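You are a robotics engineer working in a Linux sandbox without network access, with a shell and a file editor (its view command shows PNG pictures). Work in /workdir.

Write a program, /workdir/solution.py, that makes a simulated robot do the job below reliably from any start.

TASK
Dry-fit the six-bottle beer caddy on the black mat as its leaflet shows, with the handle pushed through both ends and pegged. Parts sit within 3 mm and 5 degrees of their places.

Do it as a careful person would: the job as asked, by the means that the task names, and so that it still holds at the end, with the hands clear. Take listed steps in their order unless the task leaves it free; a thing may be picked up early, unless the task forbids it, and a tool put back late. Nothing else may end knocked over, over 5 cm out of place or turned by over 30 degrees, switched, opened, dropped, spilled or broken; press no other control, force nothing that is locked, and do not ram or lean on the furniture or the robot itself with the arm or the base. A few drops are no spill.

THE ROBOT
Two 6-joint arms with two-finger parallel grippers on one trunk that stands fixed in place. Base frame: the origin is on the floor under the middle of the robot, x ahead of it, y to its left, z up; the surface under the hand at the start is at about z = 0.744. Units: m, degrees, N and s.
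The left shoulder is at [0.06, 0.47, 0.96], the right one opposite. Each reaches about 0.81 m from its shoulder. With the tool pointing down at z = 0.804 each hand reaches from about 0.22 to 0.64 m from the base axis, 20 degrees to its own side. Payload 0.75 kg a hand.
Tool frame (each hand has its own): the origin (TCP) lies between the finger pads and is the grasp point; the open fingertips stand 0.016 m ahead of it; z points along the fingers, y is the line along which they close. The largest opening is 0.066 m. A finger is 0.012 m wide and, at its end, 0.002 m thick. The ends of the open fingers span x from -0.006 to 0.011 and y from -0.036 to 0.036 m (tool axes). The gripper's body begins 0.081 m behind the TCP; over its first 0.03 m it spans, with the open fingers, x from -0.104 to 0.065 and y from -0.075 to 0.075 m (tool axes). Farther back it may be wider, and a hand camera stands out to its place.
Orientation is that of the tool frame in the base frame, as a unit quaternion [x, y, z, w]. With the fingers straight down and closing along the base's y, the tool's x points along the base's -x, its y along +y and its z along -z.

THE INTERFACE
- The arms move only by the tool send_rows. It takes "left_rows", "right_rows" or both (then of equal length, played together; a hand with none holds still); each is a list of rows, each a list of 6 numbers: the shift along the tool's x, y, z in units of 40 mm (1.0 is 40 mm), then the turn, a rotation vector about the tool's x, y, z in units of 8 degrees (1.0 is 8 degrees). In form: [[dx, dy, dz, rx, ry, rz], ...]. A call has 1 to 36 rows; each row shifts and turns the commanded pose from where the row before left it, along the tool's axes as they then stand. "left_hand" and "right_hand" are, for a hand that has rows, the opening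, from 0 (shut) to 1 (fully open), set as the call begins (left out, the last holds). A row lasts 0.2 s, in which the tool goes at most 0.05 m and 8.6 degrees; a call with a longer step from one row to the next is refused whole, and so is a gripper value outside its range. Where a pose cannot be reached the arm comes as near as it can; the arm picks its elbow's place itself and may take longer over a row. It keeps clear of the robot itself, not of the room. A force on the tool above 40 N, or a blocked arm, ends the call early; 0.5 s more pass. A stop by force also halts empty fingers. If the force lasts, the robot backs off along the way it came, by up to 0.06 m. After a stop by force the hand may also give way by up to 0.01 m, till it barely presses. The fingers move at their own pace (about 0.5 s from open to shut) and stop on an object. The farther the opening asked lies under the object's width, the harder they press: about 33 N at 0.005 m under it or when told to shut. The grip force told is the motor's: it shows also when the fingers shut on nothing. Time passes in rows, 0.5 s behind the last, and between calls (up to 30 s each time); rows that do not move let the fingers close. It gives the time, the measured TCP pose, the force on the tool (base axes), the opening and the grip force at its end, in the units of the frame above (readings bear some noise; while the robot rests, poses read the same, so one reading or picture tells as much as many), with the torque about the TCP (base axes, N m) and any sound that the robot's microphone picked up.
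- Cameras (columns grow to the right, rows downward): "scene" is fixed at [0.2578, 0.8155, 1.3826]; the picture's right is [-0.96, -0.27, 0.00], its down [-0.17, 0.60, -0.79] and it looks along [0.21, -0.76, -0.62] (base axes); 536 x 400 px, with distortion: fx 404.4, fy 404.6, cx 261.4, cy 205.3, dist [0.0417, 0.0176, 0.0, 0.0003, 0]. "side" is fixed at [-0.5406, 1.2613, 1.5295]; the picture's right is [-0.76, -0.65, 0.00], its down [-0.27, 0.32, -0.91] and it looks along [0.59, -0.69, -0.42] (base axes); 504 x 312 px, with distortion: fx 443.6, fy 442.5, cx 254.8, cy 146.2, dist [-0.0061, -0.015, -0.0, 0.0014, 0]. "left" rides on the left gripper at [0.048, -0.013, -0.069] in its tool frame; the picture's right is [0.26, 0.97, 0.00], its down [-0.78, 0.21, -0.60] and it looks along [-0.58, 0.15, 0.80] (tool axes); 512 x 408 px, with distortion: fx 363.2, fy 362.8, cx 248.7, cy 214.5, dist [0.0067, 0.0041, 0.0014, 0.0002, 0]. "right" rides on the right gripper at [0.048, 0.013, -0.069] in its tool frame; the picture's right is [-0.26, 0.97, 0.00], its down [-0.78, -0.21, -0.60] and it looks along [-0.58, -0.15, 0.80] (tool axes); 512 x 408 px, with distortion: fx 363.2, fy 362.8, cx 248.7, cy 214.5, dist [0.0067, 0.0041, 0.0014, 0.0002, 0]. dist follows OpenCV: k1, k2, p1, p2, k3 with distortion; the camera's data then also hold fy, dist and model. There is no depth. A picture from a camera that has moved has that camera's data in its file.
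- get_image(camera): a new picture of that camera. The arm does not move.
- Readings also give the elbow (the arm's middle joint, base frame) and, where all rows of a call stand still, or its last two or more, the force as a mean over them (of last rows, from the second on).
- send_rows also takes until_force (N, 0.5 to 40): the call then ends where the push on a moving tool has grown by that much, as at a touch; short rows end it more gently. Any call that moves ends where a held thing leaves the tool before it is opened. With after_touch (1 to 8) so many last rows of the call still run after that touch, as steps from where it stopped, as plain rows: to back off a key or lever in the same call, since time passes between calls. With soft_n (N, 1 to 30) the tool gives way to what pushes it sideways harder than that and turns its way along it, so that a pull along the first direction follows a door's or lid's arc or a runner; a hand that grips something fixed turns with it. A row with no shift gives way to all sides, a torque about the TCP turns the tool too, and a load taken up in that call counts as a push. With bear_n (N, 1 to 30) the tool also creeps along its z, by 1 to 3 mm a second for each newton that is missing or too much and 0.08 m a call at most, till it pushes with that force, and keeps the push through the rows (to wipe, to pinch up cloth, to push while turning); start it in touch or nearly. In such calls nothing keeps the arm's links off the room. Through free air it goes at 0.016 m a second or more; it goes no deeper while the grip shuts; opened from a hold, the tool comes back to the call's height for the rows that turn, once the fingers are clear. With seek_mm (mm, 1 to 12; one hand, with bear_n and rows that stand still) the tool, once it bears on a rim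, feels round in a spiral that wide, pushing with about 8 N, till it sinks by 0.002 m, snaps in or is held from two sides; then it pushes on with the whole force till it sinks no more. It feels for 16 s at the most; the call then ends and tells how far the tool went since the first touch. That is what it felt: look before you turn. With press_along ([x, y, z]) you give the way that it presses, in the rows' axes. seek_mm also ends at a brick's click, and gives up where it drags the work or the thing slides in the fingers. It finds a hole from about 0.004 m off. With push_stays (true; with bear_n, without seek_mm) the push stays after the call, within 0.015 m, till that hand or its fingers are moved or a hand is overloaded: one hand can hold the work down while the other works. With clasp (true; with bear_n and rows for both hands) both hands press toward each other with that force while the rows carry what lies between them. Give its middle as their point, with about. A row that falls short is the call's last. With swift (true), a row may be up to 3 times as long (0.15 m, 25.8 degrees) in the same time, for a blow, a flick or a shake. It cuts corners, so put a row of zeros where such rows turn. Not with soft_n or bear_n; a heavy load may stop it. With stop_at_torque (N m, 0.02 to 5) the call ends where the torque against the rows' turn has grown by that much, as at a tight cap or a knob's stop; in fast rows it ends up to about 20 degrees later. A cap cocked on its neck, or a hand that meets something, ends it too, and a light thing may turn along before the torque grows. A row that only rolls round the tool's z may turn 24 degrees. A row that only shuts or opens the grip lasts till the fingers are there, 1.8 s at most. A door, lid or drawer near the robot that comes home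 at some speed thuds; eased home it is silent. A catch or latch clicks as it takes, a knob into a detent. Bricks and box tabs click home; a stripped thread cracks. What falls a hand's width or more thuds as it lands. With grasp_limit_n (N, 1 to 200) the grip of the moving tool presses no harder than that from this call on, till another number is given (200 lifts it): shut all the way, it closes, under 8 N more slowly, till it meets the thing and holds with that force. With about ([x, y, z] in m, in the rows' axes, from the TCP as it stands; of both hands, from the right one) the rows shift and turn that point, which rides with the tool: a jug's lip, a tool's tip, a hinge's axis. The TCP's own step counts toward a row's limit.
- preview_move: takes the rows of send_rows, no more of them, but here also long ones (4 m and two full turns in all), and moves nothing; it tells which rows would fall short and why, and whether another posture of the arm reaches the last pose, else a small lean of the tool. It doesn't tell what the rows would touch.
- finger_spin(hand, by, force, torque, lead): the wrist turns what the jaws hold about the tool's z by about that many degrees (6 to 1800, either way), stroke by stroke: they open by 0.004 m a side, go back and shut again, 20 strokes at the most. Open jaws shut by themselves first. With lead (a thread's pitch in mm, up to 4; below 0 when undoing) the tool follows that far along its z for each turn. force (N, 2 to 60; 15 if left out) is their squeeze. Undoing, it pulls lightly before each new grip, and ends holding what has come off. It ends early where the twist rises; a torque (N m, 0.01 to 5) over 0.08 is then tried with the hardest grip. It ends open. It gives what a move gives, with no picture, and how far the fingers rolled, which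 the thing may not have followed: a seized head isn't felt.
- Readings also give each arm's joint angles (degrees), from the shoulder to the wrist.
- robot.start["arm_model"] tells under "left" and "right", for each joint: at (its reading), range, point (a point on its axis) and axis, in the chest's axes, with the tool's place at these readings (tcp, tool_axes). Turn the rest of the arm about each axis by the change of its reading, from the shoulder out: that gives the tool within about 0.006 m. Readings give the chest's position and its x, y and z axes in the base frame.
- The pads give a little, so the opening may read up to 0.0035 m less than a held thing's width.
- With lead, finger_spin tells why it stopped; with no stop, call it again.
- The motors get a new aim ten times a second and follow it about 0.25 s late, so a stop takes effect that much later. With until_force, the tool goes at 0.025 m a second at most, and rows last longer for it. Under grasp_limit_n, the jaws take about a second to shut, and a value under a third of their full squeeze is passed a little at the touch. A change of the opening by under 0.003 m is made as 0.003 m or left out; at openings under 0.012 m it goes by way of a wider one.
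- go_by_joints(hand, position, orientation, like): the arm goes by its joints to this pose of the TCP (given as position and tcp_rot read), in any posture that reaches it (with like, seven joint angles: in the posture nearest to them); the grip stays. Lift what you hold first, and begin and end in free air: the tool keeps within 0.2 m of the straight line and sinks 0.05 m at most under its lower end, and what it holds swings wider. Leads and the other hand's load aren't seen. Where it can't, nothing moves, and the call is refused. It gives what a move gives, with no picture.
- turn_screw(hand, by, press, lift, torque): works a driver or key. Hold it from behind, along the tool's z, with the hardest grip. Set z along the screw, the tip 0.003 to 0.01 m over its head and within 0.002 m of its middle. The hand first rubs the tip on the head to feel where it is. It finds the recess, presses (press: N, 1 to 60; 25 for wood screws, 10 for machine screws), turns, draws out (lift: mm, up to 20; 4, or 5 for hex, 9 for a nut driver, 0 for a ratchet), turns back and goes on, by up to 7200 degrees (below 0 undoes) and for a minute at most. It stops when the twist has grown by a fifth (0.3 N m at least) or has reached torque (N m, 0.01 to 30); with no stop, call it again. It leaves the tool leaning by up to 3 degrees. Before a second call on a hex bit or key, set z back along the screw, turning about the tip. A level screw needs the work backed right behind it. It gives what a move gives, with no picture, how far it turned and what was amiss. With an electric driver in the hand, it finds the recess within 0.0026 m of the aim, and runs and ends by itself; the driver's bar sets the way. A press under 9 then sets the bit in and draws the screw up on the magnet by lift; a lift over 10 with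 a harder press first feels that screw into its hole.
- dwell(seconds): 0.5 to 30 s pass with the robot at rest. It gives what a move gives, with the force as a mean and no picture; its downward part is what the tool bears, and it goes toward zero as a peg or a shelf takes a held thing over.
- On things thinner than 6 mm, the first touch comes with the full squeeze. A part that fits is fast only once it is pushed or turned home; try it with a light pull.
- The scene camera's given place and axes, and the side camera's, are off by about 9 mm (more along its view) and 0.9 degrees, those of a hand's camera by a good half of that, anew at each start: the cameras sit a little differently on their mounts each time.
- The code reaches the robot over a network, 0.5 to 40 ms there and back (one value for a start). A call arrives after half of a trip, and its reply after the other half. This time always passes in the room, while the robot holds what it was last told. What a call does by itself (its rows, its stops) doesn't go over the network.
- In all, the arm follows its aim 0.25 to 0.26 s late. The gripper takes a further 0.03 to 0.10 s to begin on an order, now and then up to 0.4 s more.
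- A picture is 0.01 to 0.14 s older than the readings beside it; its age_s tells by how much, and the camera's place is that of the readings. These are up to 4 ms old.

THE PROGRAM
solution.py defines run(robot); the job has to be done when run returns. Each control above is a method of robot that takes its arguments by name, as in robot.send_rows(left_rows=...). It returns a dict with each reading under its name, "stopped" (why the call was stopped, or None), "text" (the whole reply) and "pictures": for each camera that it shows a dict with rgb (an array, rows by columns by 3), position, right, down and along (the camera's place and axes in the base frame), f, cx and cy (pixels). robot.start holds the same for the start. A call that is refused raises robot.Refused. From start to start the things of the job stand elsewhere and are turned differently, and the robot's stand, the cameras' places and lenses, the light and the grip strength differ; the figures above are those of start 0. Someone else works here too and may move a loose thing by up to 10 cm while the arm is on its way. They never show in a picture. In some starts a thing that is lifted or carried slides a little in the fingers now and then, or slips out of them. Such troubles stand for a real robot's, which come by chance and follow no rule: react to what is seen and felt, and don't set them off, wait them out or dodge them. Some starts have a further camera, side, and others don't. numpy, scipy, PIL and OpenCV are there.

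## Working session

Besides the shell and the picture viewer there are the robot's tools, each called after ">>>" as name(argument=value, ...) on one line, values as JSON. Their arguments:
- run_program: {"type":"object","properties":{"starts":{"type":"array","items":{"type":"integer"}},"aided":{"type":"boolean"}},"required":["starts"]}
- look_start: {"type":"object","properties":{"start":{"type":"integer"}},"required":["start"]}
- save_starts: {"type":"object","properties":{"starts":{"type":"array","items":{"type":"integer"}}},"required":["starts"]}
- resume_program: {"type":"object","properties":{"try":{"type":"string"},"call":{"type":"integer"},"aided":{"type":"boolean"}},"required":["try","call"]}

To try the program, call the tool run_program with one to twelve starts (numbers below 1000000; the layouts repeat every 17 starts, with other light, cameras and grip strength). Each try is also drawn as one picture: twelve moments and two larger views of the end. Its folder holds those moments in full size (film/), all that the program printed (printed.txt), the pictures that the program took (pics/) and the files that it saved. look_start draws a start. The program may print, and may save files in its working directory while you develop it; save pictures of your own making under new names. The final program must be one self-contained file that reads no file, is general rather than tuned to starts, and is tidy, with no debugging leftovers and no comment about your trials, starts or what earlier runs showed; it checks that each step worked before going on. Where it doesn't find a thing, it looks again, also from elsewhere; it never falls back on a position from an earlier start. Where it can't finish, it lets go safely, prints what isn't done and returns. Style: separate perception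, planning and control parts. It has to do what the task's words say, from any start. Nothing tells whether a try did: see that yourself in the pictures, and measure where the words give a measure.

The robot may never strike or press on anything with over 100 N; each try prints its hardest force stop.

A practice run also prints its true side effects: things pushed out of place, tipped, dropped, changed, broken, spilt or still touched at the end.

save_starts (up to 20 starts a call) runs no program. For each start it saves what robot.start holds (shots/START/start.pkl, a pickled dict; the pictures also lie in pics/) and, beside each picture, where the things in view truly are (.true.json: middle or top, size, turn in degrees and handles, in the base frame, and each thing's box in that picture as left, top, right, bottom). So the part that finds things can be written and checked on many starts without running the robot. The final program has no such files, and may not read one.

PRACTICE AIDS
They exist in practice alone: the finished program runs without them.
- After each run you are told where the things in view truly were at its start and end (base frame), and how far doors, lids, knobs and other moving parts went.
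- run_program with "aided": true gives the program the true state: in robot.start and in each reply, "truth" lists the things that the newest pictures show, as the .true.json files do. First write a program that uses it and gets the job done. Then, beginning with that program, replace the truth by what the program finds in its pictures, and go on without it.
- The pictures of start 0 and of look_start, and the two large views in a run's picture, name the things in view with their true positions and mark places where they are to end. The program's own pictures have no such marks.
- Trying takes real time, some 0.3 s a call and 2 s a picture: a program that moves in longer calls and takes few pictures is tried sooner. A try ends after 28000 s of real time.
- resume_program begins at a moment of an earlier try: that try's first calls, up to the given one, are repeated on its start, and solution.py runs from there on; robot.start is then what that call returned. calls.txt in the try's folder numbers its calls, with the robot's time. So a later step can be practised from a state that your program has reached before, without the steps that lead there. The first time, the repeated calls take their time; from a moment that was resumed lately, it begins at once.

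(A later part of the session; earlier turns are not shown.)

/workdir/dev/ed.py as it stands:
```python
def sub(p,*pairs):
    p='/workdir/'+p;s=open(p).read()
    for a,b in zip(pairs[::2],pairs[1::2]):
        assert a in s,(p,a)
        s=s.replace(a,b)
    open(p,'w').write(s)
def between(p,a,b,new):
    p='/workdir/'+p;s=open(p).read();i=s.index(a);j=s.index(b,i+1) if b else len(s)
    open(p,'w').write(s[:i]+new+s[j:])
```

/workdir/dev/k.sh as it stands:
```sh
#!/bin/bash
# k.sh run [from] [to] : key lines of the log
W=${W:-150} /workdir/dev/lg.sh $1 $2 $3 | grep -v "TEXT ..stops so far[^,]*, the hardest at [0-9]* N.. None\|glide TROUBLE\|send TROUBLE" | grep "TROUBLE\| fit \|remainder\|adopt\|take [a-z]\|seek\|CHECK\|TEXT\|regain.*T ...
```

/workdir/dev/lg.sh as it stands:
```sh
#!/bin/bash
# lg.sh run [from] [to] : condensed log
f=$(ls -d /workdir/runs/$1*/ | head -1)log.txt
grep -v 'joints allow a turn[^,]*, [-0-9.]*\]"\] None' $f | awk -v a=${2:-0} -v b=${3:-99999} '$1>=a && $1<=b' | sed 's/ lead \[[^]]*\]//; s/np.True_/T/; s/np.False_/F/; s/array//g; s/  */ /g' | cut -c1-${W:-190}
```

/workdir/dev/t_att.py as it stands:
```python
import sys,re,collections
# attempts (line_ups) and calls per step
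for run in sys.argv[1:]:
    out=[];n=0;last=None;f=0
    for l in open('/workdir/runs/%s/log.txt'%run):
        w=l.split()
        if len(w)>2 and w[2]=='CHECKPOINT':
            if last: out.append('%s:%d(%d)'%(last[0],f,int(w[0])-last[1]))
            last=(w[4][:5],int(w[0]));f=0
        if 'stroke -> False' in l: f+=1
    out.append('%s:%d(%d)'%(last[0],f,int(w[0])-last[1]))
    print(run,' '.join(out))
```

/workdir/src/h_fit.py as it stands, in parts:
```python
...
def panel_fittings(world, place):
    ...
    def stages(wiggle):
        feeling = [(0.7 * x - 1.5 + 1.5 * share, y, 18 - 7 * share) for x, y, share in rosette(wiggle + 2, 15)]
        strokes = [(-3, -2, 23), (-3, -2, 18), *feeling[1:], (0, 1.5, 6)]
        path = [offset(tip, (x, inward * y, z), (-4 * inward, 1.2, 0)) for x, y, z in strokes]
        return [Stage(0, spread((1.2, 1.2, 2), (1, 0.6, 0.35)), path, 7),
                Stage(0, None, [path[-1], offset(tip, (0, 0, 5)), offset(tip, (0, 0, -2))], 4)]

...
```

>>> run_program(starts=[179,183,175,186,187,188])

```text
start 179: the program ran to its end; ended at 343 s after 183 calls; force stops 0; side effects: none; picture: runs/057_start179/film.png
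truly, at the start (base frame, m): caddy floor middle [0.552, -0.002, 0.751], turned -90.0 degrees; end panel middle [0.505, -0.332, 0.874], turned 0.0 degrees; pale slat middle [0.419, 0.395, 0.763], turned 0.0 degrees; red slat middle [0.419, 0.226, 0.763], turned 0.0 degrees; pale slat middle [0.419, 0.311, 0.763], turned 0.0 degrees; top rail middle [0.35, -0.002, 0.757], turned -90.0 degrees; short divider middle [0.505, -0.207, 0.781], turned 0.0 degrees; handle peg middle [0.584, 0.298, 0.772], turned 129.0 degrees; end panel middle [0.505, -0.396, 0.874], turned 0.0 degrees; pale slat middle [0.419, 0.353, 0.763], turned 0.0 degrees; red slat middle [0.481, 0.159, 0.754], turned 180.0 degrees; pale slat middle [0.419, 0.269, 0.763], turned 0.0 degrees; top rail middle [0.412, -0.002, 0.757], turned -90.0 degrees; short divider middle [0.505, -0.267, 0.781], turned 0.0 degrees; handle peg middle [0.265, 0.201, 0.766], turned -52.0 degrees; long divider middle [0.335, -0.293, 0.786], turned -90.0 degrees
truly, at the end (base frame, m): caddy floor middle [0.552, -0.003, 0.751], turned -94.0 degrees; end panel middle [0.545, -0.114, 0.872], turned -3.0 degrees; pale slat middle [0.419, 0.395, 0.763], turned 0.0 degrees; red slat middle [0.419, 0.226, 0.763], turned 0.0 degrees; pale slat middle [0.419, 0.311, 0.763], turned 0.0 degrees; top rail middle [0.35, -0.002, 0.757], turned -90.0 degrees; short divider middle [0.505, -0.207, 0.781], turned 0.0 degrees; handle peg middle [0.584, 0.298, 0.772], turned 129.0 degrees; end panel middle [0.559, 0.109, 0.872], turned 177.0 degrees; pale slat middle [0.419, 0.353, 0.763], turned 0.0 degrees; red slat middle [0.481, 0.159, 0.754], turned 180.0 degrees; pale slat middle [0.419, 0.269, 0.763], turned 0.0 degrees;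 top rail middle [0.412, -0.002, 0.757], turned -90.0 degrees; short divider middle [0.505, -0.267, 0.781], turned 0.0 degrees; handle peg middle [0.265, 0.201, 0.766], turned -52.0 degrees; long divider middle [0.335, -0.293, 0.786], turned -90.0 degrees
Not done: one long divider is not fitted; one short divider is not fitted; one short divider is not fitted; one red slat is not fitted; one red slat is not fitted; one pale slat is not fitted; one pale slat is not fitted; one pale slat is not fitted; one pale slat is not fitted; one top rail is not fitted; one top rail is not fitted; one handle is not fitted; one peg is not fitted; one peg is not fitted; one end panel sits 3.1 mm and 1.3 degrees off
calls 183 wait 186 total 259

start 183: the program ran to its end; ended at 316 s after 166 calls; force stops 0; side effects: none; picture: runs/057_start183/film.png
truly, at the start (base frame, m): caddy floor middle [0.547, -0.004, 0.751], turned -94.0 degrees; end panel middle [0.505, -0.332, 0.874], turned 0.0 degrees; pale slat middle [0.539, 0.438, 0.748], turned -17.0 degrees; red slat middle [0.417, 0.227, 0.763], turned 0.0 degrees; pale slat middle [0.419, 0.311, 0.763], turned 0.0 degrees; top rail middle [0.35, -0.002, 0.757], turned -90.0 degrees; short divider middle [0.505, -0.207, 0.781], turned 0.0 degrees; handle peg middle [0.58, 0.33, 0.77], turned -52.0 degrees; end panel middle [0.505, -0.396, 0.874], turned 0.0 degrees; pale slat middle [0.419, 0.353, 0.763], turned 0.0 degrees; red slat middle [0.419, 0.185, 0.763], turned 0.0 degrees; pale slat middle [0.419, 0.269, 0.763], turned 0.0 degrees; top rail middle [0.402, 0.003, 0.757], turned -88.0 degrees; short divider middle [0.505, -0.267, 0.781], turned 0.0 degrees; handle peg middle [0.59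, 0.212, 0.772], turned -90.0 degrees; long divider middle [0.335, -0.293, 0.786], turned -90.0 degrees
truly, at the end (base frame, m): caddy floor middle [0.552, -0.003, 0.751], turned -93.0 degrees; end panel middle [0.546, -0.115, 0.872], turned -4.0 degrees; pale slat middle [0.539, 0.438, 0.748], turned -17.0 degrees; red slat middle [0.417, 0.227, 0.763], turned 0.0 degrees; pale slat middle [0.419, 0.311, 0.763], turned 0.0 degrees; top rail middle [0.35, -0.002, 0.757], turned -90.0 degrees; short divider middle [0.505, -0.207, 0.781], turned 0.0 degrees; handle peg middle [0.58, 0.33, 0.77], turned -52.0 degrees; end panel middle [0.559, 0.109, 0.872], turned 177.0 degrees; pale slat middle [0.419, 0.353, 0.763], turned 0.0 degrees; red slat middle [0.419, 0.185, 0.763], turned 0.0 degrees; pale slat middle [0.419, 0.269, 0.763], turned 0.0 degrees; top rail middle [0.402, 0.003, 0.757], turned -88.0 degrees; short divider middle [0.505, -0.267, 0.781], turned 0.0 degrees; handle peg middle [0.59, 0.212, 0.772], turned -90.0 degrees; long divider middle [0.335, -0.293, 0.786], turned -90.0 degrees
Not done: one long divider is not fitted; one short divider is not fitted; one short divider is not fitted; one red slat is not fitted; one red slat is not fitted; one pale slat is not fitted; one pale slat is not fitted; one pale slat is not fitted; one pale slat is not fitted; one top rail is not fitted; one top rail is not fitted; one handle is not fitted; one peg is not fitted; one peg is not fitted
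calls 166 wait 181 total 265

start 175: the program ran to its end; ended at 226 s after 107 calls; force stops 0; side effects: none; picture: runs/057_start175/film.png
truly, at the start (base frame, m): caddy floor middle [0.551, 0.001, 0.751], turned -87.0 degrees; end panel middle [0.505, -0.332, 0.874], turned 0.0 degrees; pale slat middle [0.643, 0.366, 0.753], turned -91.0 degrees; red slat middle [0.419, 0.227, 0.763], turned 0.0 degrees; pale slat middle [0.419, 0.311, 0.763], turned 0.0 degrees; top rail middle [0.35, -0.002, 0.757], turned -90.0 degrees; short divider middle [0.505, -0.207, 0.781], turned 0.0 degrees; handle peg middle [0.569, 0.306, 0.77], turned -54.0 degrees; end panel middle [0.505, -0.395, 0.874], turned 0.0 degrees; pale slat middle [0.419, 0.353, 0.763], turned 0.0 degrees; red slat middle [0.419, 0.185, 0.763], turned 0.0 degrees; pale slat middle [0.419, 0.269, 0.763], turned 0.0 degrees; top rail middle [0.412, -0.002, 0.757], turned -90.0 degrees; short divider middle [0.505, -0.267, 0.781], turned 0.0 degrees; handle peg middle [0.545, 0.386, 0.77], turned -36.0 degrees; long divider middle [0.335, -0.292, 0.786], turned -90.0 degrees
truly, at the end (base frame, m): caddy floor middle [0.551, -0.002, 0.751], turned -93.0 degrees; end panel middle [0.545, -0.114, 0.872], turned -4.0 degrees; pale slat middle [0.643, 0.366, 0.753], turned -91.0 degrees; red slat middle [0.419, 0.227, 0.763], turned 0.0 degrees; pale slat middle [0.419, 0.311, 0.763], turned 0.0 degrees; top rail middle [0.35, -0.002, 0.757], turned -90.0 degrees; short divider middle [0.505, -0.207, 0.781], turned 0.0 degrees; handle peg middle [0.569, 0.306, 0.77], turned -54.0 degrees; end panel middle [0.558, 0.11, 0.872], turned 177.0 degrees; pale slat middle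 [0.419, 0.353, 0.763], turned 0.0 degrees; red slat middle [0.419, 0.185, 0.763], turned 0.0 degrees; pale slat middle [0.419, 0.269, 0.763], turned 0.0 degrees; top rail middle [0.412, -0.002, 0.757], turned -90.0 degrees; short divider middle [0.505, -0.267, 0.781], turned 0.0 degrees; handle peg middle [0.545, 0.386, 0.77], turned -36.0 degrees; long divider middle [0.335, -0.292, 0.786], turned -90.0 degrees
Not done: one long divider is not fitted; one short divider is not fitted; one short divider is not fitted; one red slat is not fitted; one red slat is not fitted; one pale slat is not fitted; one pale slat is not fitted; one pale slat is not fitted; one pale slat is not fitted; one top rail is not fitted; one top rail is not fitted; one handle is not fitted; one peg is not fitted; one peg is not fitted
calls 107 wait 135 total 213

start 186: the program ran to its end; ended at 276 s after 154 calls; force stops 0; side effects: none; picture: runs/057_start186/film.png
truly, at the start (base frame, m): caddy floor middle [0.552, -0.002, 0.751], turned -90.0 degrees; end panel middle [0.505, -0.332, 0.874], turned 0.0 degrees; pale slat middle [0.419, 0.395, 0.763], turned 0.0 degrees; red slat middle [0.419, 0.226, 0.763], turned 0.0 degrees; pale slat middle [0.419, 0.311, 0.763], turned 0.0 degrees; top rail middle [0.35, -0.002, 0.757], turned -90.0 degrees; short divider middle [0.505, -0.207, 0.781], turned 0.0 degrees; handle peg middle [0.571, 0.341, 0.77], turned 0.0 degrees; end panel middle [0.505, -0.396, 0.874], turned 0.0 degrees; pale slat middle [0.419, 0.353, 0.763], turned 0.0 degrees; red slat middle [0.419, 0.185, 0.763], turned 0.0 degrees; pale slat middle [0.419, 0.269, 0.763], turned 0.0 degrees; top rail middle [0.412, -0.002, 0.757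], turned -90.0 degrees; short divider middle [0.505, -0.267, 0.781], turned 0.0 degrees; handle peg middle [0.653, 0.21, 0.766], turned 96.0 degrees; long divider middle [0.335, -0.293, 0.786], turned -90.0 degrees
truly, at the end (base frame, m): caddy floor middle [0.551, -0.003, 0.751], turned -93.0 degrees; end panel middle [0.546, -0.115, 0.872], turned -3.0 degrees; pale slat middle [0.419, 0.395, 0.763], turned 0.0 degrees; red slat middle [0.419, 0.226, 0.763], turned 0.0 degrees; pale slat middle [0.419, 0.311, 0.763], turned 0.0 degrees; top rail middle [0.35, -0.002, 0.757], turned -90.0 degrees; short divider middle [0.505, -0.207, 0.781], turned 0.0 degrees; handle peg middle [0.571, 0.341, 0.77], turned 0.0 degrees; end panel middle [0.557, 0.109, 0.872], turned 177.0 degrees; pale slat middle [0.419, 0.353, 0.763], turned 0.0 degrees; red slat middle [0.419, 0.185, 0.763], turned 0.0 degrees; pale slat middle [0.419, 0.269, 0.763], turned 0.0 degrees; top rail middle [0.412, -0.002, 0.757], turned -90.0 degrees; short divider middle [0.505, -0.267, 0.781], turned 0.0 degrees; handle peg middle [0.653, 0.21, 0.766], turned 96.0 degrees; long divider middle [0.335, -0.293, 0.786], turned -90.0 degrees
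Trouble: the right hand is not where it was sent
Not done: one long divider is not fitted; one short divider is not fitted; one short divider is not fitted; one red slat is not fitted; one red slat is not fitted; one pale slat is not fitted; one pale slat is not fitted; one pale slat is not fitted; one pale slat is not fitted; one top rail is not fitted; one top rail is not fitted; one handle is not fitted; one peg is not fitted; one peg is not fitted
calls 154 wait 160 total 221

start 187: the program ran to its end; ended at 257 s after 128 calls; force stops 0; side effects: none; picture: runs/057_start187/film.png
truly, at the start (base frame, m): caddy floor middle [0.552, -0.002, 0.751], turned -90.0 degrees; end panel middle [0.505, -0.332, 0.874], turned 0.0 degrees; pale slat middle [0.419, 0.395, 0.763], turned 0.0 degrees; red slat middle [0.419, 0.226, 0.763], turned 0.0 degrees; pale slat middle [0.419, 0.311, 0.763], turned 0.0 degrees; top rail middle [0.35, -0.002, 0.757], turned -90.0 degrees; short divider middle [0.505, -0.207, 0.781], turned 0.0 degrees; handle peg middle [0.581, 0.373, 0.77], turned -92.0 degrees; end panel middle [0.505, -0.396, 0.874], turned 0.0 degrees; pale slat middle [0.413, 0.436, 0.753], turned -4.0 degrees; red slat middle [0.419, 0.185, 0.763], turned 0.0 degrees; pale slat middle [0.419, 0.269, 0.763], turned 0.0 degrees; top rail middle [0.412, -0.002, 0.757], turned -90.0 degrees; short divider middle [0.505, -0.267, 0.781], turned 0.0 degrees; handle peg middle [0.586, 0.175, 0.77], turned 101.0 degrees; long divider middle [0.335, -0.293, 0.786], turned -90.0 degrees
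truly, at the end (base frame, m): caddy floor middle [0.552, -0.003, 0.751], turned -94.0 degrees; end panel middle [0.546, -0.114, 0.872], turned -3.0 degrees; pale slat middle [0.419, 0.395, 0.763], turned 0.0 degrees; red slat middle [0.419, 0.226, 0.763], turned 0.0 degrees; pale slat middle [0.419, 0.311, 0.763], turned 0.0 degrees; top rail middle [0.35, -0.002, 0.757], turned -90.0 degrees; short divider middle [0.505, -0.207, 0.781], turned 0.0 degrees; handle peg middle [0.581, 0.373, 0.77], turned -92.0 degrees; end panel middle [0.559, 0.109, 0.872], turned 177.0 degrees; pale slat middle [0.413, 0.436, 0.753], turned -4.0 degrees; red slat middle [0.419, 0.185, 0.763], turned 0.0 degrees; pale slat middle [0.419, 0.269, 0.763], turned 0.0 degrees; top rail middle [0.412, -0.002, 0.757], turned -90.0 degrees; short divider middle [0.505, -0.267, 0.781], turned 0.0 degrees; handle peg middle [0.586, 0.175, 0.77], turned 101.0 degrees; long divider middle [0.335, -0.293, 0.786], turned -90.0 degrees
Not done: one long divider is not fitted; one short divider is not fitted; one short divider is not fitted; one red slat is not fitted; one red slat is not fitted; one pale slat is not fitted; one pale slat is not fitted; one pale slat is not fitted; one pale slat is not fitted; one top rail is not fitted; one top rail is not fitted; one handle is not fitted; one peg is not fitted; one peg is not fitted
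calls 128 wait 149 total 236

start 188: the program ran to its end; ended at 359 s after 173 calls; force stops 0; side effects: none; picture: runs/057_start188/film.png
truly, at the start (base frame, m): caddy floor middle [0.552, -0.002, 0.751], turned -90.0 degrees; end panel middle [0.505, -0.332, 0.874], turned 0.0 degrees; pale slat middle [0.419, 0.395, 0.763], turned 0.0 degrees; red slat middle [0.419, 0.226, 0.763], turned 0.0 degrees; pale slat middle [0.419, 0.311, 0.763], turned 0.0 degrees; top rail middle [0.354, -0.009, 0.757], turned -90.0 degrees; short divider middle [0.505, -0.207, 0.781], turned 0.0 degrees; handle peg middle [0.552, 0.271, 0.77], turned 124.0 degrees; end panel middle [0.505, -0.396, 0.874], turned 0.0 degrees; pale slat middle [0.419, 0.353, 0.763], turned 0.0 degrees; red slat middle [0.419, 0.185, 0.763], turned 0.0 degrees; pale slat middle [0.647, 0.291, 0.753], turned -90.0 degrees; top rail middle [0.412, -0.002, 0.757], turned -90.0 degrees; short divider middle [0.505, -0.267, 0.781], turned 0.0 degrees; handle peg middle [0.576, 0.362, 0.77], turned -61.0 degrees; long divider middle [0.335, -0.293, 0.786], turned -90.0 degrees
truly, at the end (base frame, m): caddy floor middle [0.552, -0.002, 0.751], turned -93.0 degrees; end panel middle [0.545, -0.114, 0.872], turned -3.0 degrees; pale slat middle [0.419, 0.395, 0.763], turned 0.0 degrees; red slat middle [0.419, 0.226, 0.763], turned 0.0 degrees; pale slat middle [0.419, 0.311, 0.763], turned 0.0 degrees; top rail middle [0.354, -0.009, 0.757], turned -90.0 degrees; short divider middle [0.505, -0.207, 0.781], turned 0.0 degrees; handle peg middle [0.552, 0.271, 0.77], turned 124.0 degrees; end panel middle [0.558, 0.109, 0.872], turned 177.0 degrees; pale slat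 middle [0.419, 0.353, 0.763], turned 0.0 degrees; red slat middle [0.419, 0.185, 0.763], turned 0.0 degrees; pale slat middle [0.647, 0.291, 0.753], turned -90.0 degrees; top rail middle [0.412, -0.002, 0.757], turned -90.0 degrees; short divider middle [0.505, -0.267, 0.781], turned 0.0 degrees; handle peg middle [0.576, 0.362, 0.77], turned -61.0 degrees; long divider middle [0.335, -0.293, 0.786], turned -90.0 degrees
Not done: one long divider is not fitted; one short divider is not fitted; one short divider is not fitted; one red slat is not fitted; one red slat is not fitted; one pale slat is not fitted; one pale slat is not fitted; one pale slat is not fitted; one pale slat is not fitted; one top rail is not fitted; one top rail is not fitted; one handle is not fitted; one peg is not fitted; one peg is not fitted
calls 173 wait 202 total 294
```

```bash
cd /workdir && python3 dev/t_att.py $(ls runs | grep ^057); for r in $(ls runs | grep ^057); do echo $r; W=170 dev/k.sh $r | grep "rem\|fit\|TROU"; done
```

```text
057_start175 surve:0(15) set_f:0(31) end:0(22) end:0(39)
057_start179 surve:0(12) set_f:0(105) end:0(25) end:0(41)
057_start183 surve:0(17) set_f:0(82) end:0(22) end:0(45)
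057_start186 surve:0(10) set_f:0(84) end:0(22) end:0(38)
057_start187 surve:0(17) set_f:0(51) end:0(25) end:0(35)
057_start188 surve:0(17) set_f:0(81) end:2(37) end:0(38)
057_start175
54 fit end_panel0 f0.0 right c[ 1. 0. 161.] tilt 75 head -3 q[ 52. 38. 91. -101. 54. -52.] cost 1.0
62 rem 3.5 a 1.6 off [-0.2 -1.6 3.4 -0.9 0.4 -0. ]
65 rem 2.4 a 0.3 off [ 0.2 0. 2.4 -0.1 -0.2 0.1]
68 fit -> (([ 0.1, -0. , 0.1, -0.3, -0.2, 0.1]), 'floor', ([-0. , -1.3, 0.9, 0.1, 0. , -3.3]))
88 fit end_panel1 f0.0 left c[ 16. -0. 131.] tilt 83 head -3 q[ 52. 43. 95. -119. 58. -35.] cost 1.1
99 rem 2.3 a 4.1 off [ 1.2 3.8 2. 1. -0.5 -0.1]
102 rem 2.0 a 1.6 off [ 0.4 1.6 2. -0.1 -0.2 0.1]
105 fit -> (([ 0.5, 0.8, -0.5, -0.1, 0.2, 0.1]), 'floor', ([ 0.1, -1.5, 0.7, 0.1, 0. , -3.4]))
057_start179
125 fit end_panel0 f0.0 right c[ 0. 0. 160.] tilt 75 head -4 q[ 52. 37. 93. -101. 55. -50.] cost 0.9
136 rem 3.2 a 3.1 off [ 0.3 -2.9 2.9 -1.3 0.3 0. ]
139 rem 2.2 a 1.4 off [ 0.4 -1.1 2.2 -1. 0.4 0.3]
142 fit -> (([ 0.4, -0.7, -0.2, -0.7, 0.1, 0.2]), 'floor', ([-0.7, -0.2, 1.5, 0.1, 0.1, -3.7]))
162 fit end_panel1 f0.0 left c[ -0. -0. 130.] tilt 75 head -5 q[ 50. 42. 91. -112. 48. -45.] cost 1.0
175 rem 4.0 a 2.5 off [ 0.5 2.5 3.8 1. 0.5 -0.2]
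178 rem 2.8 a 0.5 off [ 0.1 -0.5 2.8 0.1 0.3 0.2]
181 fit -> (([0.4, 0.1, 0. , 0.1, 0. , 0. ]), 'floor', ([-0.1, -0.6, 1.1, 0.1, -0. , -3.5]))
057_start183
106 fit end_panel0 f0.0 right c[ 1. 0. 160.] tilt 75 head -4 q[ 53. 38. 91. -100. 55. -52.] cost 1.0
115 rem 3.4 a 2.9 off [ 0.1 -2.8 3.1 -1.1 0.4 0.2]
118 rem 2.1 a 1.1 off [ 0.5 -0.9 2.1 -0.3 0. -0.1]
121 fit -> (([ 0.4, -0.8, 0. , -0.1, 0. , -0.2]), 'floor', ([-0.1, -0.3, 0.5, 0.1, 0.1, -3.1]))
141 fit end_panel1 f0.0 left c[ -0. 0. 129.] tilt 75 head -4 q[ 49. 41. 93. -113. 48. -43.] cost 0.9
158 rem 3.6 a 3.0 off [ 0.6 2.7 3.3 1.5 -0.2 -0.4]
161 rem 2.1 a 0.2 off [-0.1 -0. 2.1 -0.4 0. 0. ]
164 fit -> (([-0.2, 0.1, -0.1, -0.1, -0. , 0.1]), 'floor', ([ 0.3, -0.3, 0.5, 0.1, 0. , -3.1]))
057_start186
18 settle TROUBLE the right hand is not where it was sent
20 take TROUBLE the right hand is not where it was sent
20 drag TROUBLE the right hand is not where it was sent
103 fit end_panel0 f0.0 right c[ 1. 0. 160.] tilt 76 head -3 q[ 53. 38. 92. -102. 55. -50.] cost 0.9
110 rem 3.5 a 2.0 off [ 0.2 -2. 3.4 -0.7 -0.1 -0.1]
113 rem 3.0 a 1.0 off [-0.6 0.8 3. -0. -0.1 -0. ]
116 fit -> (([-0.1, 0.3, 0.5, -0.2, -0.1, -0. ]), 'floor', ([ 0.1, -1. , 0.2, 0.1, 0. , -3.1]))
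133 fit end_panel1 f0.0 left c[ 0. -0. 130.] tilt 75 head -2 q[ 51. 40. 94. -111. 50. -44.] cost 0.9
146 rem 3.5 a 2.4 off [ 0.3 2.3 3.3 1.1 -0.2 -0. ]
149 rem 2.0 a 0.1 off [-0.1 -0.1 2. 0.2 -0.1 -0.2]
152 fit -> (([-0.1, -0.1, 0.2, 0. , -0.1, -0.1]), 'floor', ([ 0.2, -1.2, 0.4, 0.2, 0. , -2.9]))
057_start187
75 fit end_panel0 f0.0 right c[ 0. -0. 160.] tilt 75 head -4 q[ 52. 38. 91. -100. 54. -52.] cost 1.0
87 rem 2.8 a 2.8 off [-0.4 -2.6 2.5 -1.1 0. -0.1]
90 rem 2.0 a 1.1 off [-0.4 -1. 2. -0.4 0. -0.1]
93 fit -> (([ 0. , -0.7, -0.3, -0.3, -0.1, -0.2]), 'floor', ([-0.3, -0.6, 0.9, 0.1, 0. , -3.4]))
110 fit end_panel1 f0.0 left c[ 0. -0. 131.] tilt 75 head -3 q[ 50. 41. 93. -112. 48. -44.] cost 0.9
120 rem 3.7 a 1.8 off [ 0.1 1.7 3.5 1. 0.6 -0.1]
123 rem 2.7 a 0.4 off [ 0.3 0.3 2.7 -0. 0.2 0. ]
126 fit -> (([ 0.2, -0.1, 0.4, 0.2, -0.1, 0.2]), 'floor', ([-0.1, -0.6, 0.7, 0.2, -0.1, -3.4]))
057_start188
105 fit end_panel0 f0.0 right c[ 0. 0. 158.] tilt 75 head -3 q[ 52. 39. 91. -100. 54. -52.] cost 1.0
113 rem 9.9 a 3.8 off [ 3. 0.8 10. -0.6 -1.2 0.3]
122 rem 10.0 a 4.5 off [ 3. 2.2 10.2 -0.5 -1. 0.4]
129 rem 2.5 a 3.2 off [ 0.6 -3.1 2.2 -0.6 0.2 0.1]
132 rem 2.0 a 0.2 off [-0.2 -0. 2. 0.3 0. -0.1]
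135 fit -> (([-0.2, 0. , -0. , 0.1, -0. , -0.1]), 'floor', ([-0.1, -1.5, 0.7, 0.2, -0. , -3.6]))
154 fit end_panel1 f0.0 left c[ -0. -0. 131.] tilt 75 head -4 q[ 50. 41. 93. -112. 49. -43.] cost 0.9
165 rem 2.9 a 2.6 off [ 0.2 2.6 2.7 0.5 -0.5 -0.1]
168 rem 2.0 a 0.3 off [-0.2 -0.1 2. -0.4 0.3 0.2]
171 fit -> (([ 0.3, 0.1, -0. , 0.2, -0.1, 0. ]), 'floor', ([-0.3, -1.1, 0.6, 0.2, -0. , -3.3]))
```

```bash
cd /workdir && python3 - <<'E'
exec(open('dev/ed.py').read())
sub('src/h_fit.py','(0.7 * x - 1.5 + 1.5 * share, y, 18 - 7 * share)','(0.7 * x - 2.5 + 2 * share, y, 18 - 7 * share)','[(-3, -2, 23), (-3, -2, 18), *feeling[1:], (0, 1.5, 6)]','[(-3.5, -2, 23), (-3.5, -2, 18), *feeling[1:], (0, 1.5, 6)]')
E
ls runs/052_start185 runs/052_start185/film
```

```text
runs/052_start185:
calls.txt
ck
film
film.png
joints.pkl
log.txt
ov
pics
printed.txt
solution.py
st

runs/052_start185/film:
00_0s.png
01_48s.png
02_82s.png
03_136s.png
04_198s.png
05_283s.png
06_399s.png
07_550s.png
08_715s.png
09_885s.png
10_1034s.png
11_1205s.png
```

View /workdir/runs/052_start185/film.png

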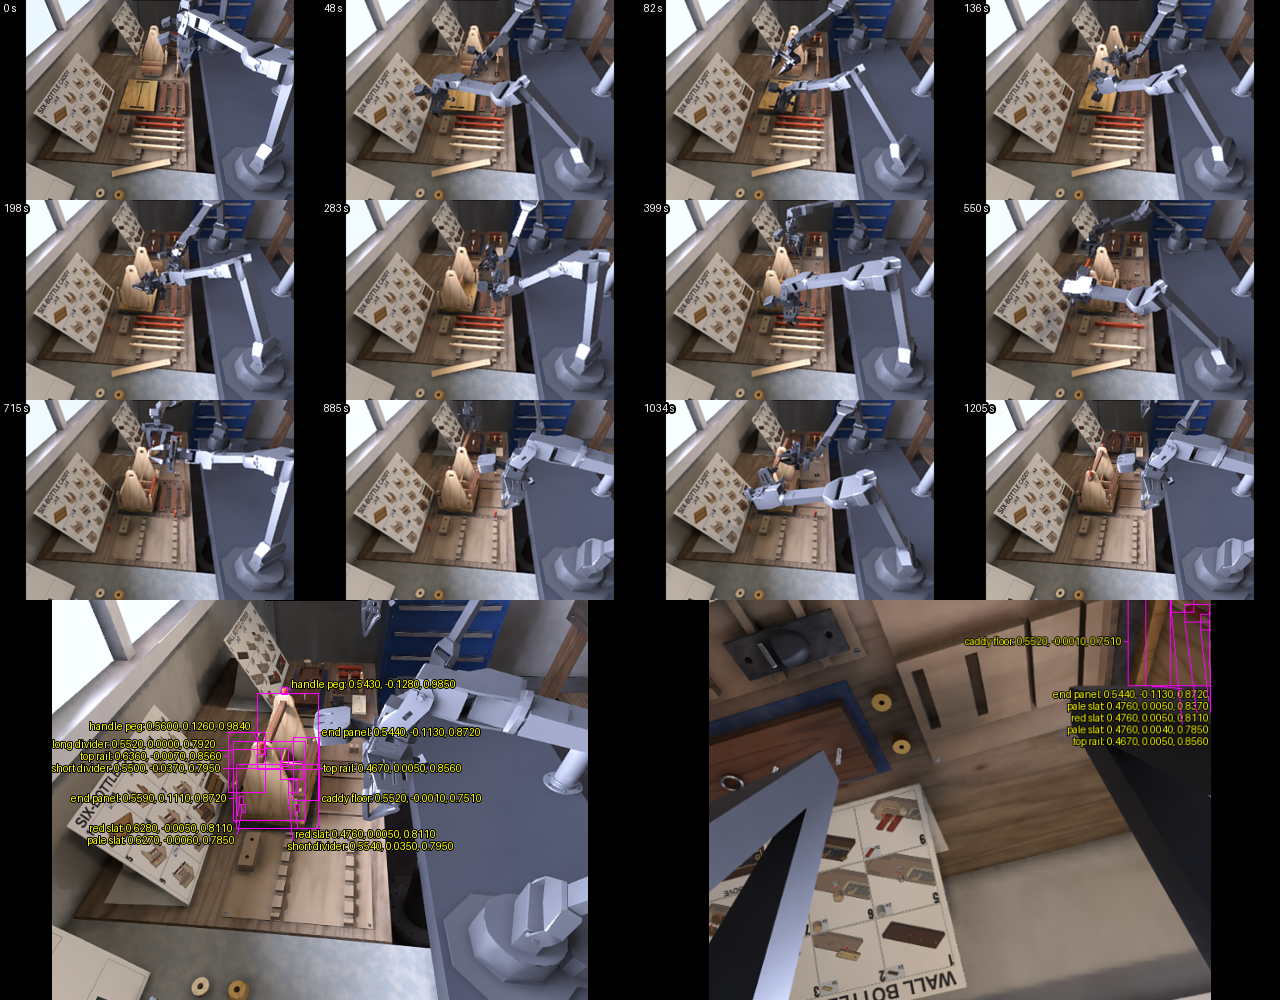

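```bash
cd /workdir && grep -n "slipped" runs/04[0-9]_*/log.txt runs/05[0-2]_*/log.txt | grep "send TROUBLE" | cut -c1-160; for r in 052_start179 052_start182; do for c in $(grep "send TROUBLE.*slipped" runs/$r/log.txt | awk '{print $1}'); do echo "== $r $c"; W=190 dev/lg.sh $r $((c-5)) $((c+1)) | grep -v regain; done; done
```

```text
runs/040_start136/log.txt:1132: 688  1076 send TROUBLE the handle slipped out of the right hand
runs/041_start156/log.txt:393: 253   291 send TROUBLE the pale slat slipped out of the left hand
runs/041_start159/log.txt:1038: 644   853 send TROUBLE the handle slipped out of the right hand
runs/052_start179/log.txt:747: 473   498 send TROUBLE the pale slat slipped out of the left hand
runs/052_start179/log.txt:937: 582   627 send TROUBLE the red slat slipped out of the left hand
runs/052_start182/log.txt:680: 423   516 send TROUBLE the pale slat slipped out of the left hand
== 052_start179 473
 468 492 look -> left red_slat1 94/0.86 pale_slat1 1164/0.55 pale_slat2 453/0.76
 469 492 glide -> left err [ 0.6 -0.8 -0.6] 0.3 F [-6. 2. 4.] w 20.5
 469 492 settle [-0.5 -0.9 -0.7 0.1 -0.1 -0.2]
 469 492 settle -> [-0.5 -0.9 -0.7 0.1 -0.1 -0.2]
 470 492 take -> [0.9 0. 0.7 0. 0.2 0. ]
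 471 493 glide -> left err [ 1.3 -1.2 2.4] 0.5 F [-1. -1. -8.] w 10.9
 471 496 plan -> [('left', 0.0), ('right', 3.6)]
 472 497 TEXT ['stopped in row 4 (left hand): the held thing left the tool; the commanded pose is now the measured one'] stopped in row 4 (left hand): the held thing left the tool; the comma
 473 498 send TROUBLE the pale slat slipped out of the left hand
 473 498 travel TROUBLE the pale slat slipped out of the left hand
 473 498 recover 
 474 498 grip -> left F [ 4. -2. 0.] w 7.9
 474 499 best -> left promise 0.14
== 052_start179 582
 577 624 glide -> left err [-0.8 -1.1 -1.2] 0.2 F [0. 0. 4.] w 39.9
 578 625 look -> left red_slat1 909/0.60 top_rail1 128/0.61 peg0 218/0.73
 579 626 glide -> left err [-0.5 0.3 -0.4] 0.2 F [ 4. -1. 3.] w 39.9
 579 626 settle [ 0.2 0.3 -0.6 -0.1 -0.1 0.1]
 579 626 settle -> [ 0.2 0.3 -0.6 -0.1 -0.1 0.1]
 580 626 take -> [-0.4 -0. 1.8 0. -0.1 0. ]
 581 626 TEXT ['stopped in row 4 (left hand): the held thing left the tool; the commanded pose is now the measured one'] stopped in row 4 (left hand): the held thing left the tool; the comma
 582 627 send TROUBLE the red slat slipped out of the left hand
 582 627 glide TROUBLE the red slat slipped out of the left hand
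 582 627 recover 
 583 627 grip -> left F [-3. 1. -2.] w 7.9
 583 628 best -> left promise 0.13
== 052_start182 423
 418 514 glide -> left err [ 0.6 0.3 -0.8] 0.2 F [4. 0. 4.] w 39.7
 419 515 look -> left pale_slat3 1248/0.66
 420 515 glide -> left err [ 0.1 -0.1 0.1] 0.3 F [4. 0. 5.] w 39.7
 420 515 settle [ 0. 0.1 0.2 0.1 -0.2 0.1]
 420 515 settle -> [ 0. 0.1 0.2 0.1 -0.2 0.1]
 421 515 take -> [-0. -0. 0.3 0. 0.2 -0. ]
 422 516 TEXT ['stopped in row 4 (left hand): the held thing left the tool; the commanded pose is now the measured one'] stopped in row 4 (left hand): the held thing left the tool; the comma
 423 516 send TROUBLE the pale slat slipped out of the left hand
 423 516 glide TROUBLE the pale slat slipped out of the left hand
 423 516 recover 
 424 516 grip -> left F [ 7. -2. -2.] w 8.1
 424 518 best -> left promise 0.14
```

```bash
cd /workdir && n=$(grep "CHECKPOINT 15" runs/052_start183/log.txt | awk '{print $1}'); W=190 dev/k.sh 052_start183 $n 9999
```

```text
587 fit -> (([-0.8, 0. , 0.2, -0.2, -0.1, -0. ]), 'floor', ([-0.6, -0.8, 0.5, 0.3, 0. , -3.5]))
587 adopt -> ('top_rail1', T, ([-0.8, 0. , 0.2, -0.2, -0.1, -0. ]))
587 CHECKPOINT 15 handle 587
589 take handle0 right c[-35. 0. -0.] tilt 22 head 90 q[ 57. 35. 101. 27. 28. -55.] cost 0.2
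597 fit handle0 f0.0 right c[-34. -0. -0.] tilt 22 head 85 q[ 27. 39. 48. 19. 81. -59.] cost 3.1
626 rem 1.6 a 2.2 off [ 1.6 0.2 -1.3 0.4 -0.3 -0.1]
628 rem 3.2 a 1.9 off [ 3.2 0.4 -0.5 0.4 0.9 0.4]
631 rem -0.1 a 2.4 off [-0.1 0.6 0.2 -0.2 -1. 0. ]
635 rem 0.4 a 0.5 off [ 0.4 0.6 -0.4 0.6 0.2 0.2]
639 rem 2.8 a 5.0 off [ 2.8 1. -2.4 0.2 -1. 0.1]
642 regain -> ('end_panel0', True)
642 fit -> (([113.6, 2.4, -3. , 0.7, 4. , 1.4]), 'floor', ([-1. , -1.1, 0.5, 0.3, -0. , -3.4]))
642 take handle0 right c[-78. 0. -0.] tilt 92 head 20 q[ 51. 38. 91. -137. 51. 61.] cost 3.1
646 approach TROUBLE the handle is not where it was
646 take TROUBLE the handle is not where it was
648 take handle0 right c[-78. 0. -0.] tilt 90 head 19 q[ 52. 38. 90. -134. 49. 56.] cost 3.2
655 fit handle0 f0.0 right c[-79. 1. -0.] tilt 90 head 18 q[ 58. 57. 51. -111. 44. 28.] cost 3.1
677 rem 2.1 a 3.3 off [ 2.1 1.8 -1.5 -0.1 -0.3 -0.3]
679 rem 6.2 a 2.9 off [ 6.2 1.6 -1.1 -0.4 -0.2 -0.4]
681 rem 2.8 a 3.6 off [ 2.7 2.6 -1.6 -0.5 -0.3 -0.1]
684 rem -7.3 a 1.3 off [-7.3 0.6 -0.8 0. 0.1 0.1]
686 rem -7.4 a 1.7 off [-7.4 0.4 -1.5 0.7 0.1 0.1]
688 rem -7.3 a 1.1 off [-7.3 -0.4 -0.6 0.6 -0.2 -0.2]
692 regain -> ('end_panel1', True)
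692 regain -> ('end_panel0', True)
694 rem 1.1 a 3.3 off [ 1.1 -0.4 -3.1 -0.2 -0.1 -0.5]
697 fit -> (([ 1. , 0.2, -2.7, -1.8, 1.6, -0.2]), 'floor', ([-0.8, -0.5, 0.5, 0.3, -0. , -3.7]))
697 adopt -> ('handle0', T, ([ 1. , 0.2, -2.7, -1.8, 1.6, -0.2]))
697 CHECKPOINT 16 peg 697
697 adopt -> ('handle0', T, ([ 1. , 0.2, -2.7, -1.8, 1.6, -0.2]))
697 take peg0 left c[ 0. 0. 13.] tilt 15 head 15 q[ 19. 41. 81. -12. 45. -138.] cost 0.0
711 take peg0 right c[ 0. 0. 22.] tilt 67 head 89 q[ 61. 56. 78. 123. 31. -139.] cost 0.5
720 fit peg0 f1.0 right c[ 1. -0. 23.] tilt 68 head 10 q[ 46. 19. 97. -89. 33. 103.] cost 3.2
725 line_up TROUBLE the handle has shifted
726 fit TROUBLE the handle has shifted
727 adopt -> ('handle0', T, ([ 0.9, 0.8, -2.1, -1.6, 1.4, -0.1]))
727 fit peg0 f1.0 right c[-0. 1. 23.] tilt 75 head 56 q[ 25. 18. 102. 111. 32. -125.] cost 3.2
730 regain -> ('end_panel0', True)
730 line_up TROUBLE the handle has shifted
731 fit TROUBLE the handle has shifted
732 adopt -> ('handle0', T, ([ 1.1, 0.8, -2. , -1.6, 1.4, -0.1]))
732 fit peg0 f1.0 right c[-1. 0. 23.] tilt 75 head 86 q[ 16. 32. 79. 83. 66. -108.] cost 4.4
735 line_up TROUBLE the handle has shifted
736 fit TROUBLE the handle has shifted
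737 adopt -> ('handle0', T, ([ 0.8, 0.8, -2. , -1.6, 1.4, -0.1]))
737 fit peg0 f1.0 right c[-1. -0. 23.] tilt 76 head 86 q[ 16. 32. 80. 83. 66. -109.] cost 4.3
740 line_up TROUBLE the handle has shifted
741 fit TROUBLE the handle has shifted
745 adopt -> ('handle0', T, ([ 0.5, 1.2, -1.2, -1.5, 0.9, 0.2]))
745 fit peg0 f1.0 right c[ 1. -0. 23.] tilt 75 head 56 q[ 25. 18. 103. 112. 32. -125.] cost 3.6
759 rem -0.3 a 1.1 off [-1.1 0.1 -0.3 -0.1 -0. -0.6]
762 rem -0.5 a 1.3 off [-0.6 1. -0.5 0.2 0.1 -0.3]
764 rem 0.3 a 0.6 off [ 0.4 0.4 0.3 0. -0.1 -0.9]
767 fit -> (([ 1.1, 1.6, -1.3, 1.7, -0.2, 0. ]), 'floor', ([-0.2, -0.3, 0.5, 0.3, -0. , -3.5]))
767 adopt -> ('peg0', T, ([ 1.1, 1.6, -1.3, 1.7, -0.2, 0. ]))
767 CHECKPOINT 17 peg 767
767 adopt -> ('handle0', T, ([ 2.2, 1.3, -1.3, -2.1, 0.6, 0.3]))
767 take peg1 left c[ 0. 0. 22.] tilt 68 head -69 q[ 10. 52. 86. 97. 54. -136.] cost 0.5
775 fit peg1 f1.0 left c[ 0. -0. 21.] tilt 67 head -64 q[ 23. 23. 88. 80. 39. -97.] cost 3.5
792 rem 0.7 a 1.9 off [1. 1.5 0.7 0.5 0.2 0.2]
795 rem 1.9 a 1.0 off [ 0.8 0.3 1.9 0.6 -0.1 0. ]
797 rem 0.7 a 1.7 off [-1.3 0.8 0.7 0.3 0.4 0.2]
800 fit -> (([-0.5, 0.3, -0. , -0.4, -0.1, 0. ]), 'floor', ([-1.3, -1. , 0.5, 0.3, -0. , -3.5]))
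800 adopt -> ('peg1', T, ([-0.5, 0.3, -0. , -0.4, -0.1, 0. ]))
800 CHECKPOINT 18 centre 800
804 inspect -> CHECK handle off 0.4 doubt [0.2 0.2 0.2 0.5 0.1 0.1] pegs [np.float64(0.5), np.float64(-0.5)]
806 END floor0 [-0.6 -0.3 0.5 0.3 -0. -3.3] trust [3. 3.]
806 END end_panel0 [ 1.8 -0.4 -0. -0.2 -0.5 -0.1] trust [2.91 3. ]
806 END end_panel1 [-0.2 0.3 0.1 -0. 0.2 0.1] trust [3. 3.]
806 END long_divider0 [ 0.8 0.2 -0.4 -0. 0.1 -0.1] trust [3. 3.]
806 END short_divider0 [-0.3 -0.4 0.7 0.3 0.2 -0.4] trust [3. 3.]
806 END short_divider1 [-0.4 -0.7 0.2 -0.3 0.1 0.5] trust [3. 2.9]
806 END red_slat0 [0.9 0. 0.4 0. 0.1 0. ] trust [3. 3.]
806 END red_slat1 [0.7 0.3 1.1 0.3 0.1 0.2] trust [3. 3.]
806 END pale_slat0 [ 0.4 0.5 -0. 0.2 0.3 0.2] trust [3. 3.]
806 END pale_slat1 [ 0.1 0. 1.6 -1.1 0.1 0.1] trust [3. 3.]
806 END pale_slat2 [ 0.9 -0.1 0.3 2.9 0. -0.2] trust [3. 3.]
806 END pale_slat3 [0.2 0.3 0.8 0.7 0.1 0.1] trust [3. 3.]
806 END top_rail0 [ 0.3 0.8 -0.6 -0.5 0.3 0.2] trust [3. 3.]
806 END top_rail1 [-0.1 0.3 0.3 -0.6 -0.1 0.2] trust [3. 3.]
806 END handle0 [-0.4 1.1 -0.6 -1.1 0.2 0.4] trust [3. 3.]
806 END peg0 [ 0.5 1.4 -0.6 2. -0.2 0. ] trust [3. 3.]
806 END peg1 [-0.5 -0. -0.1 2.1 0. 0. ] trust [3. 3.]
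```

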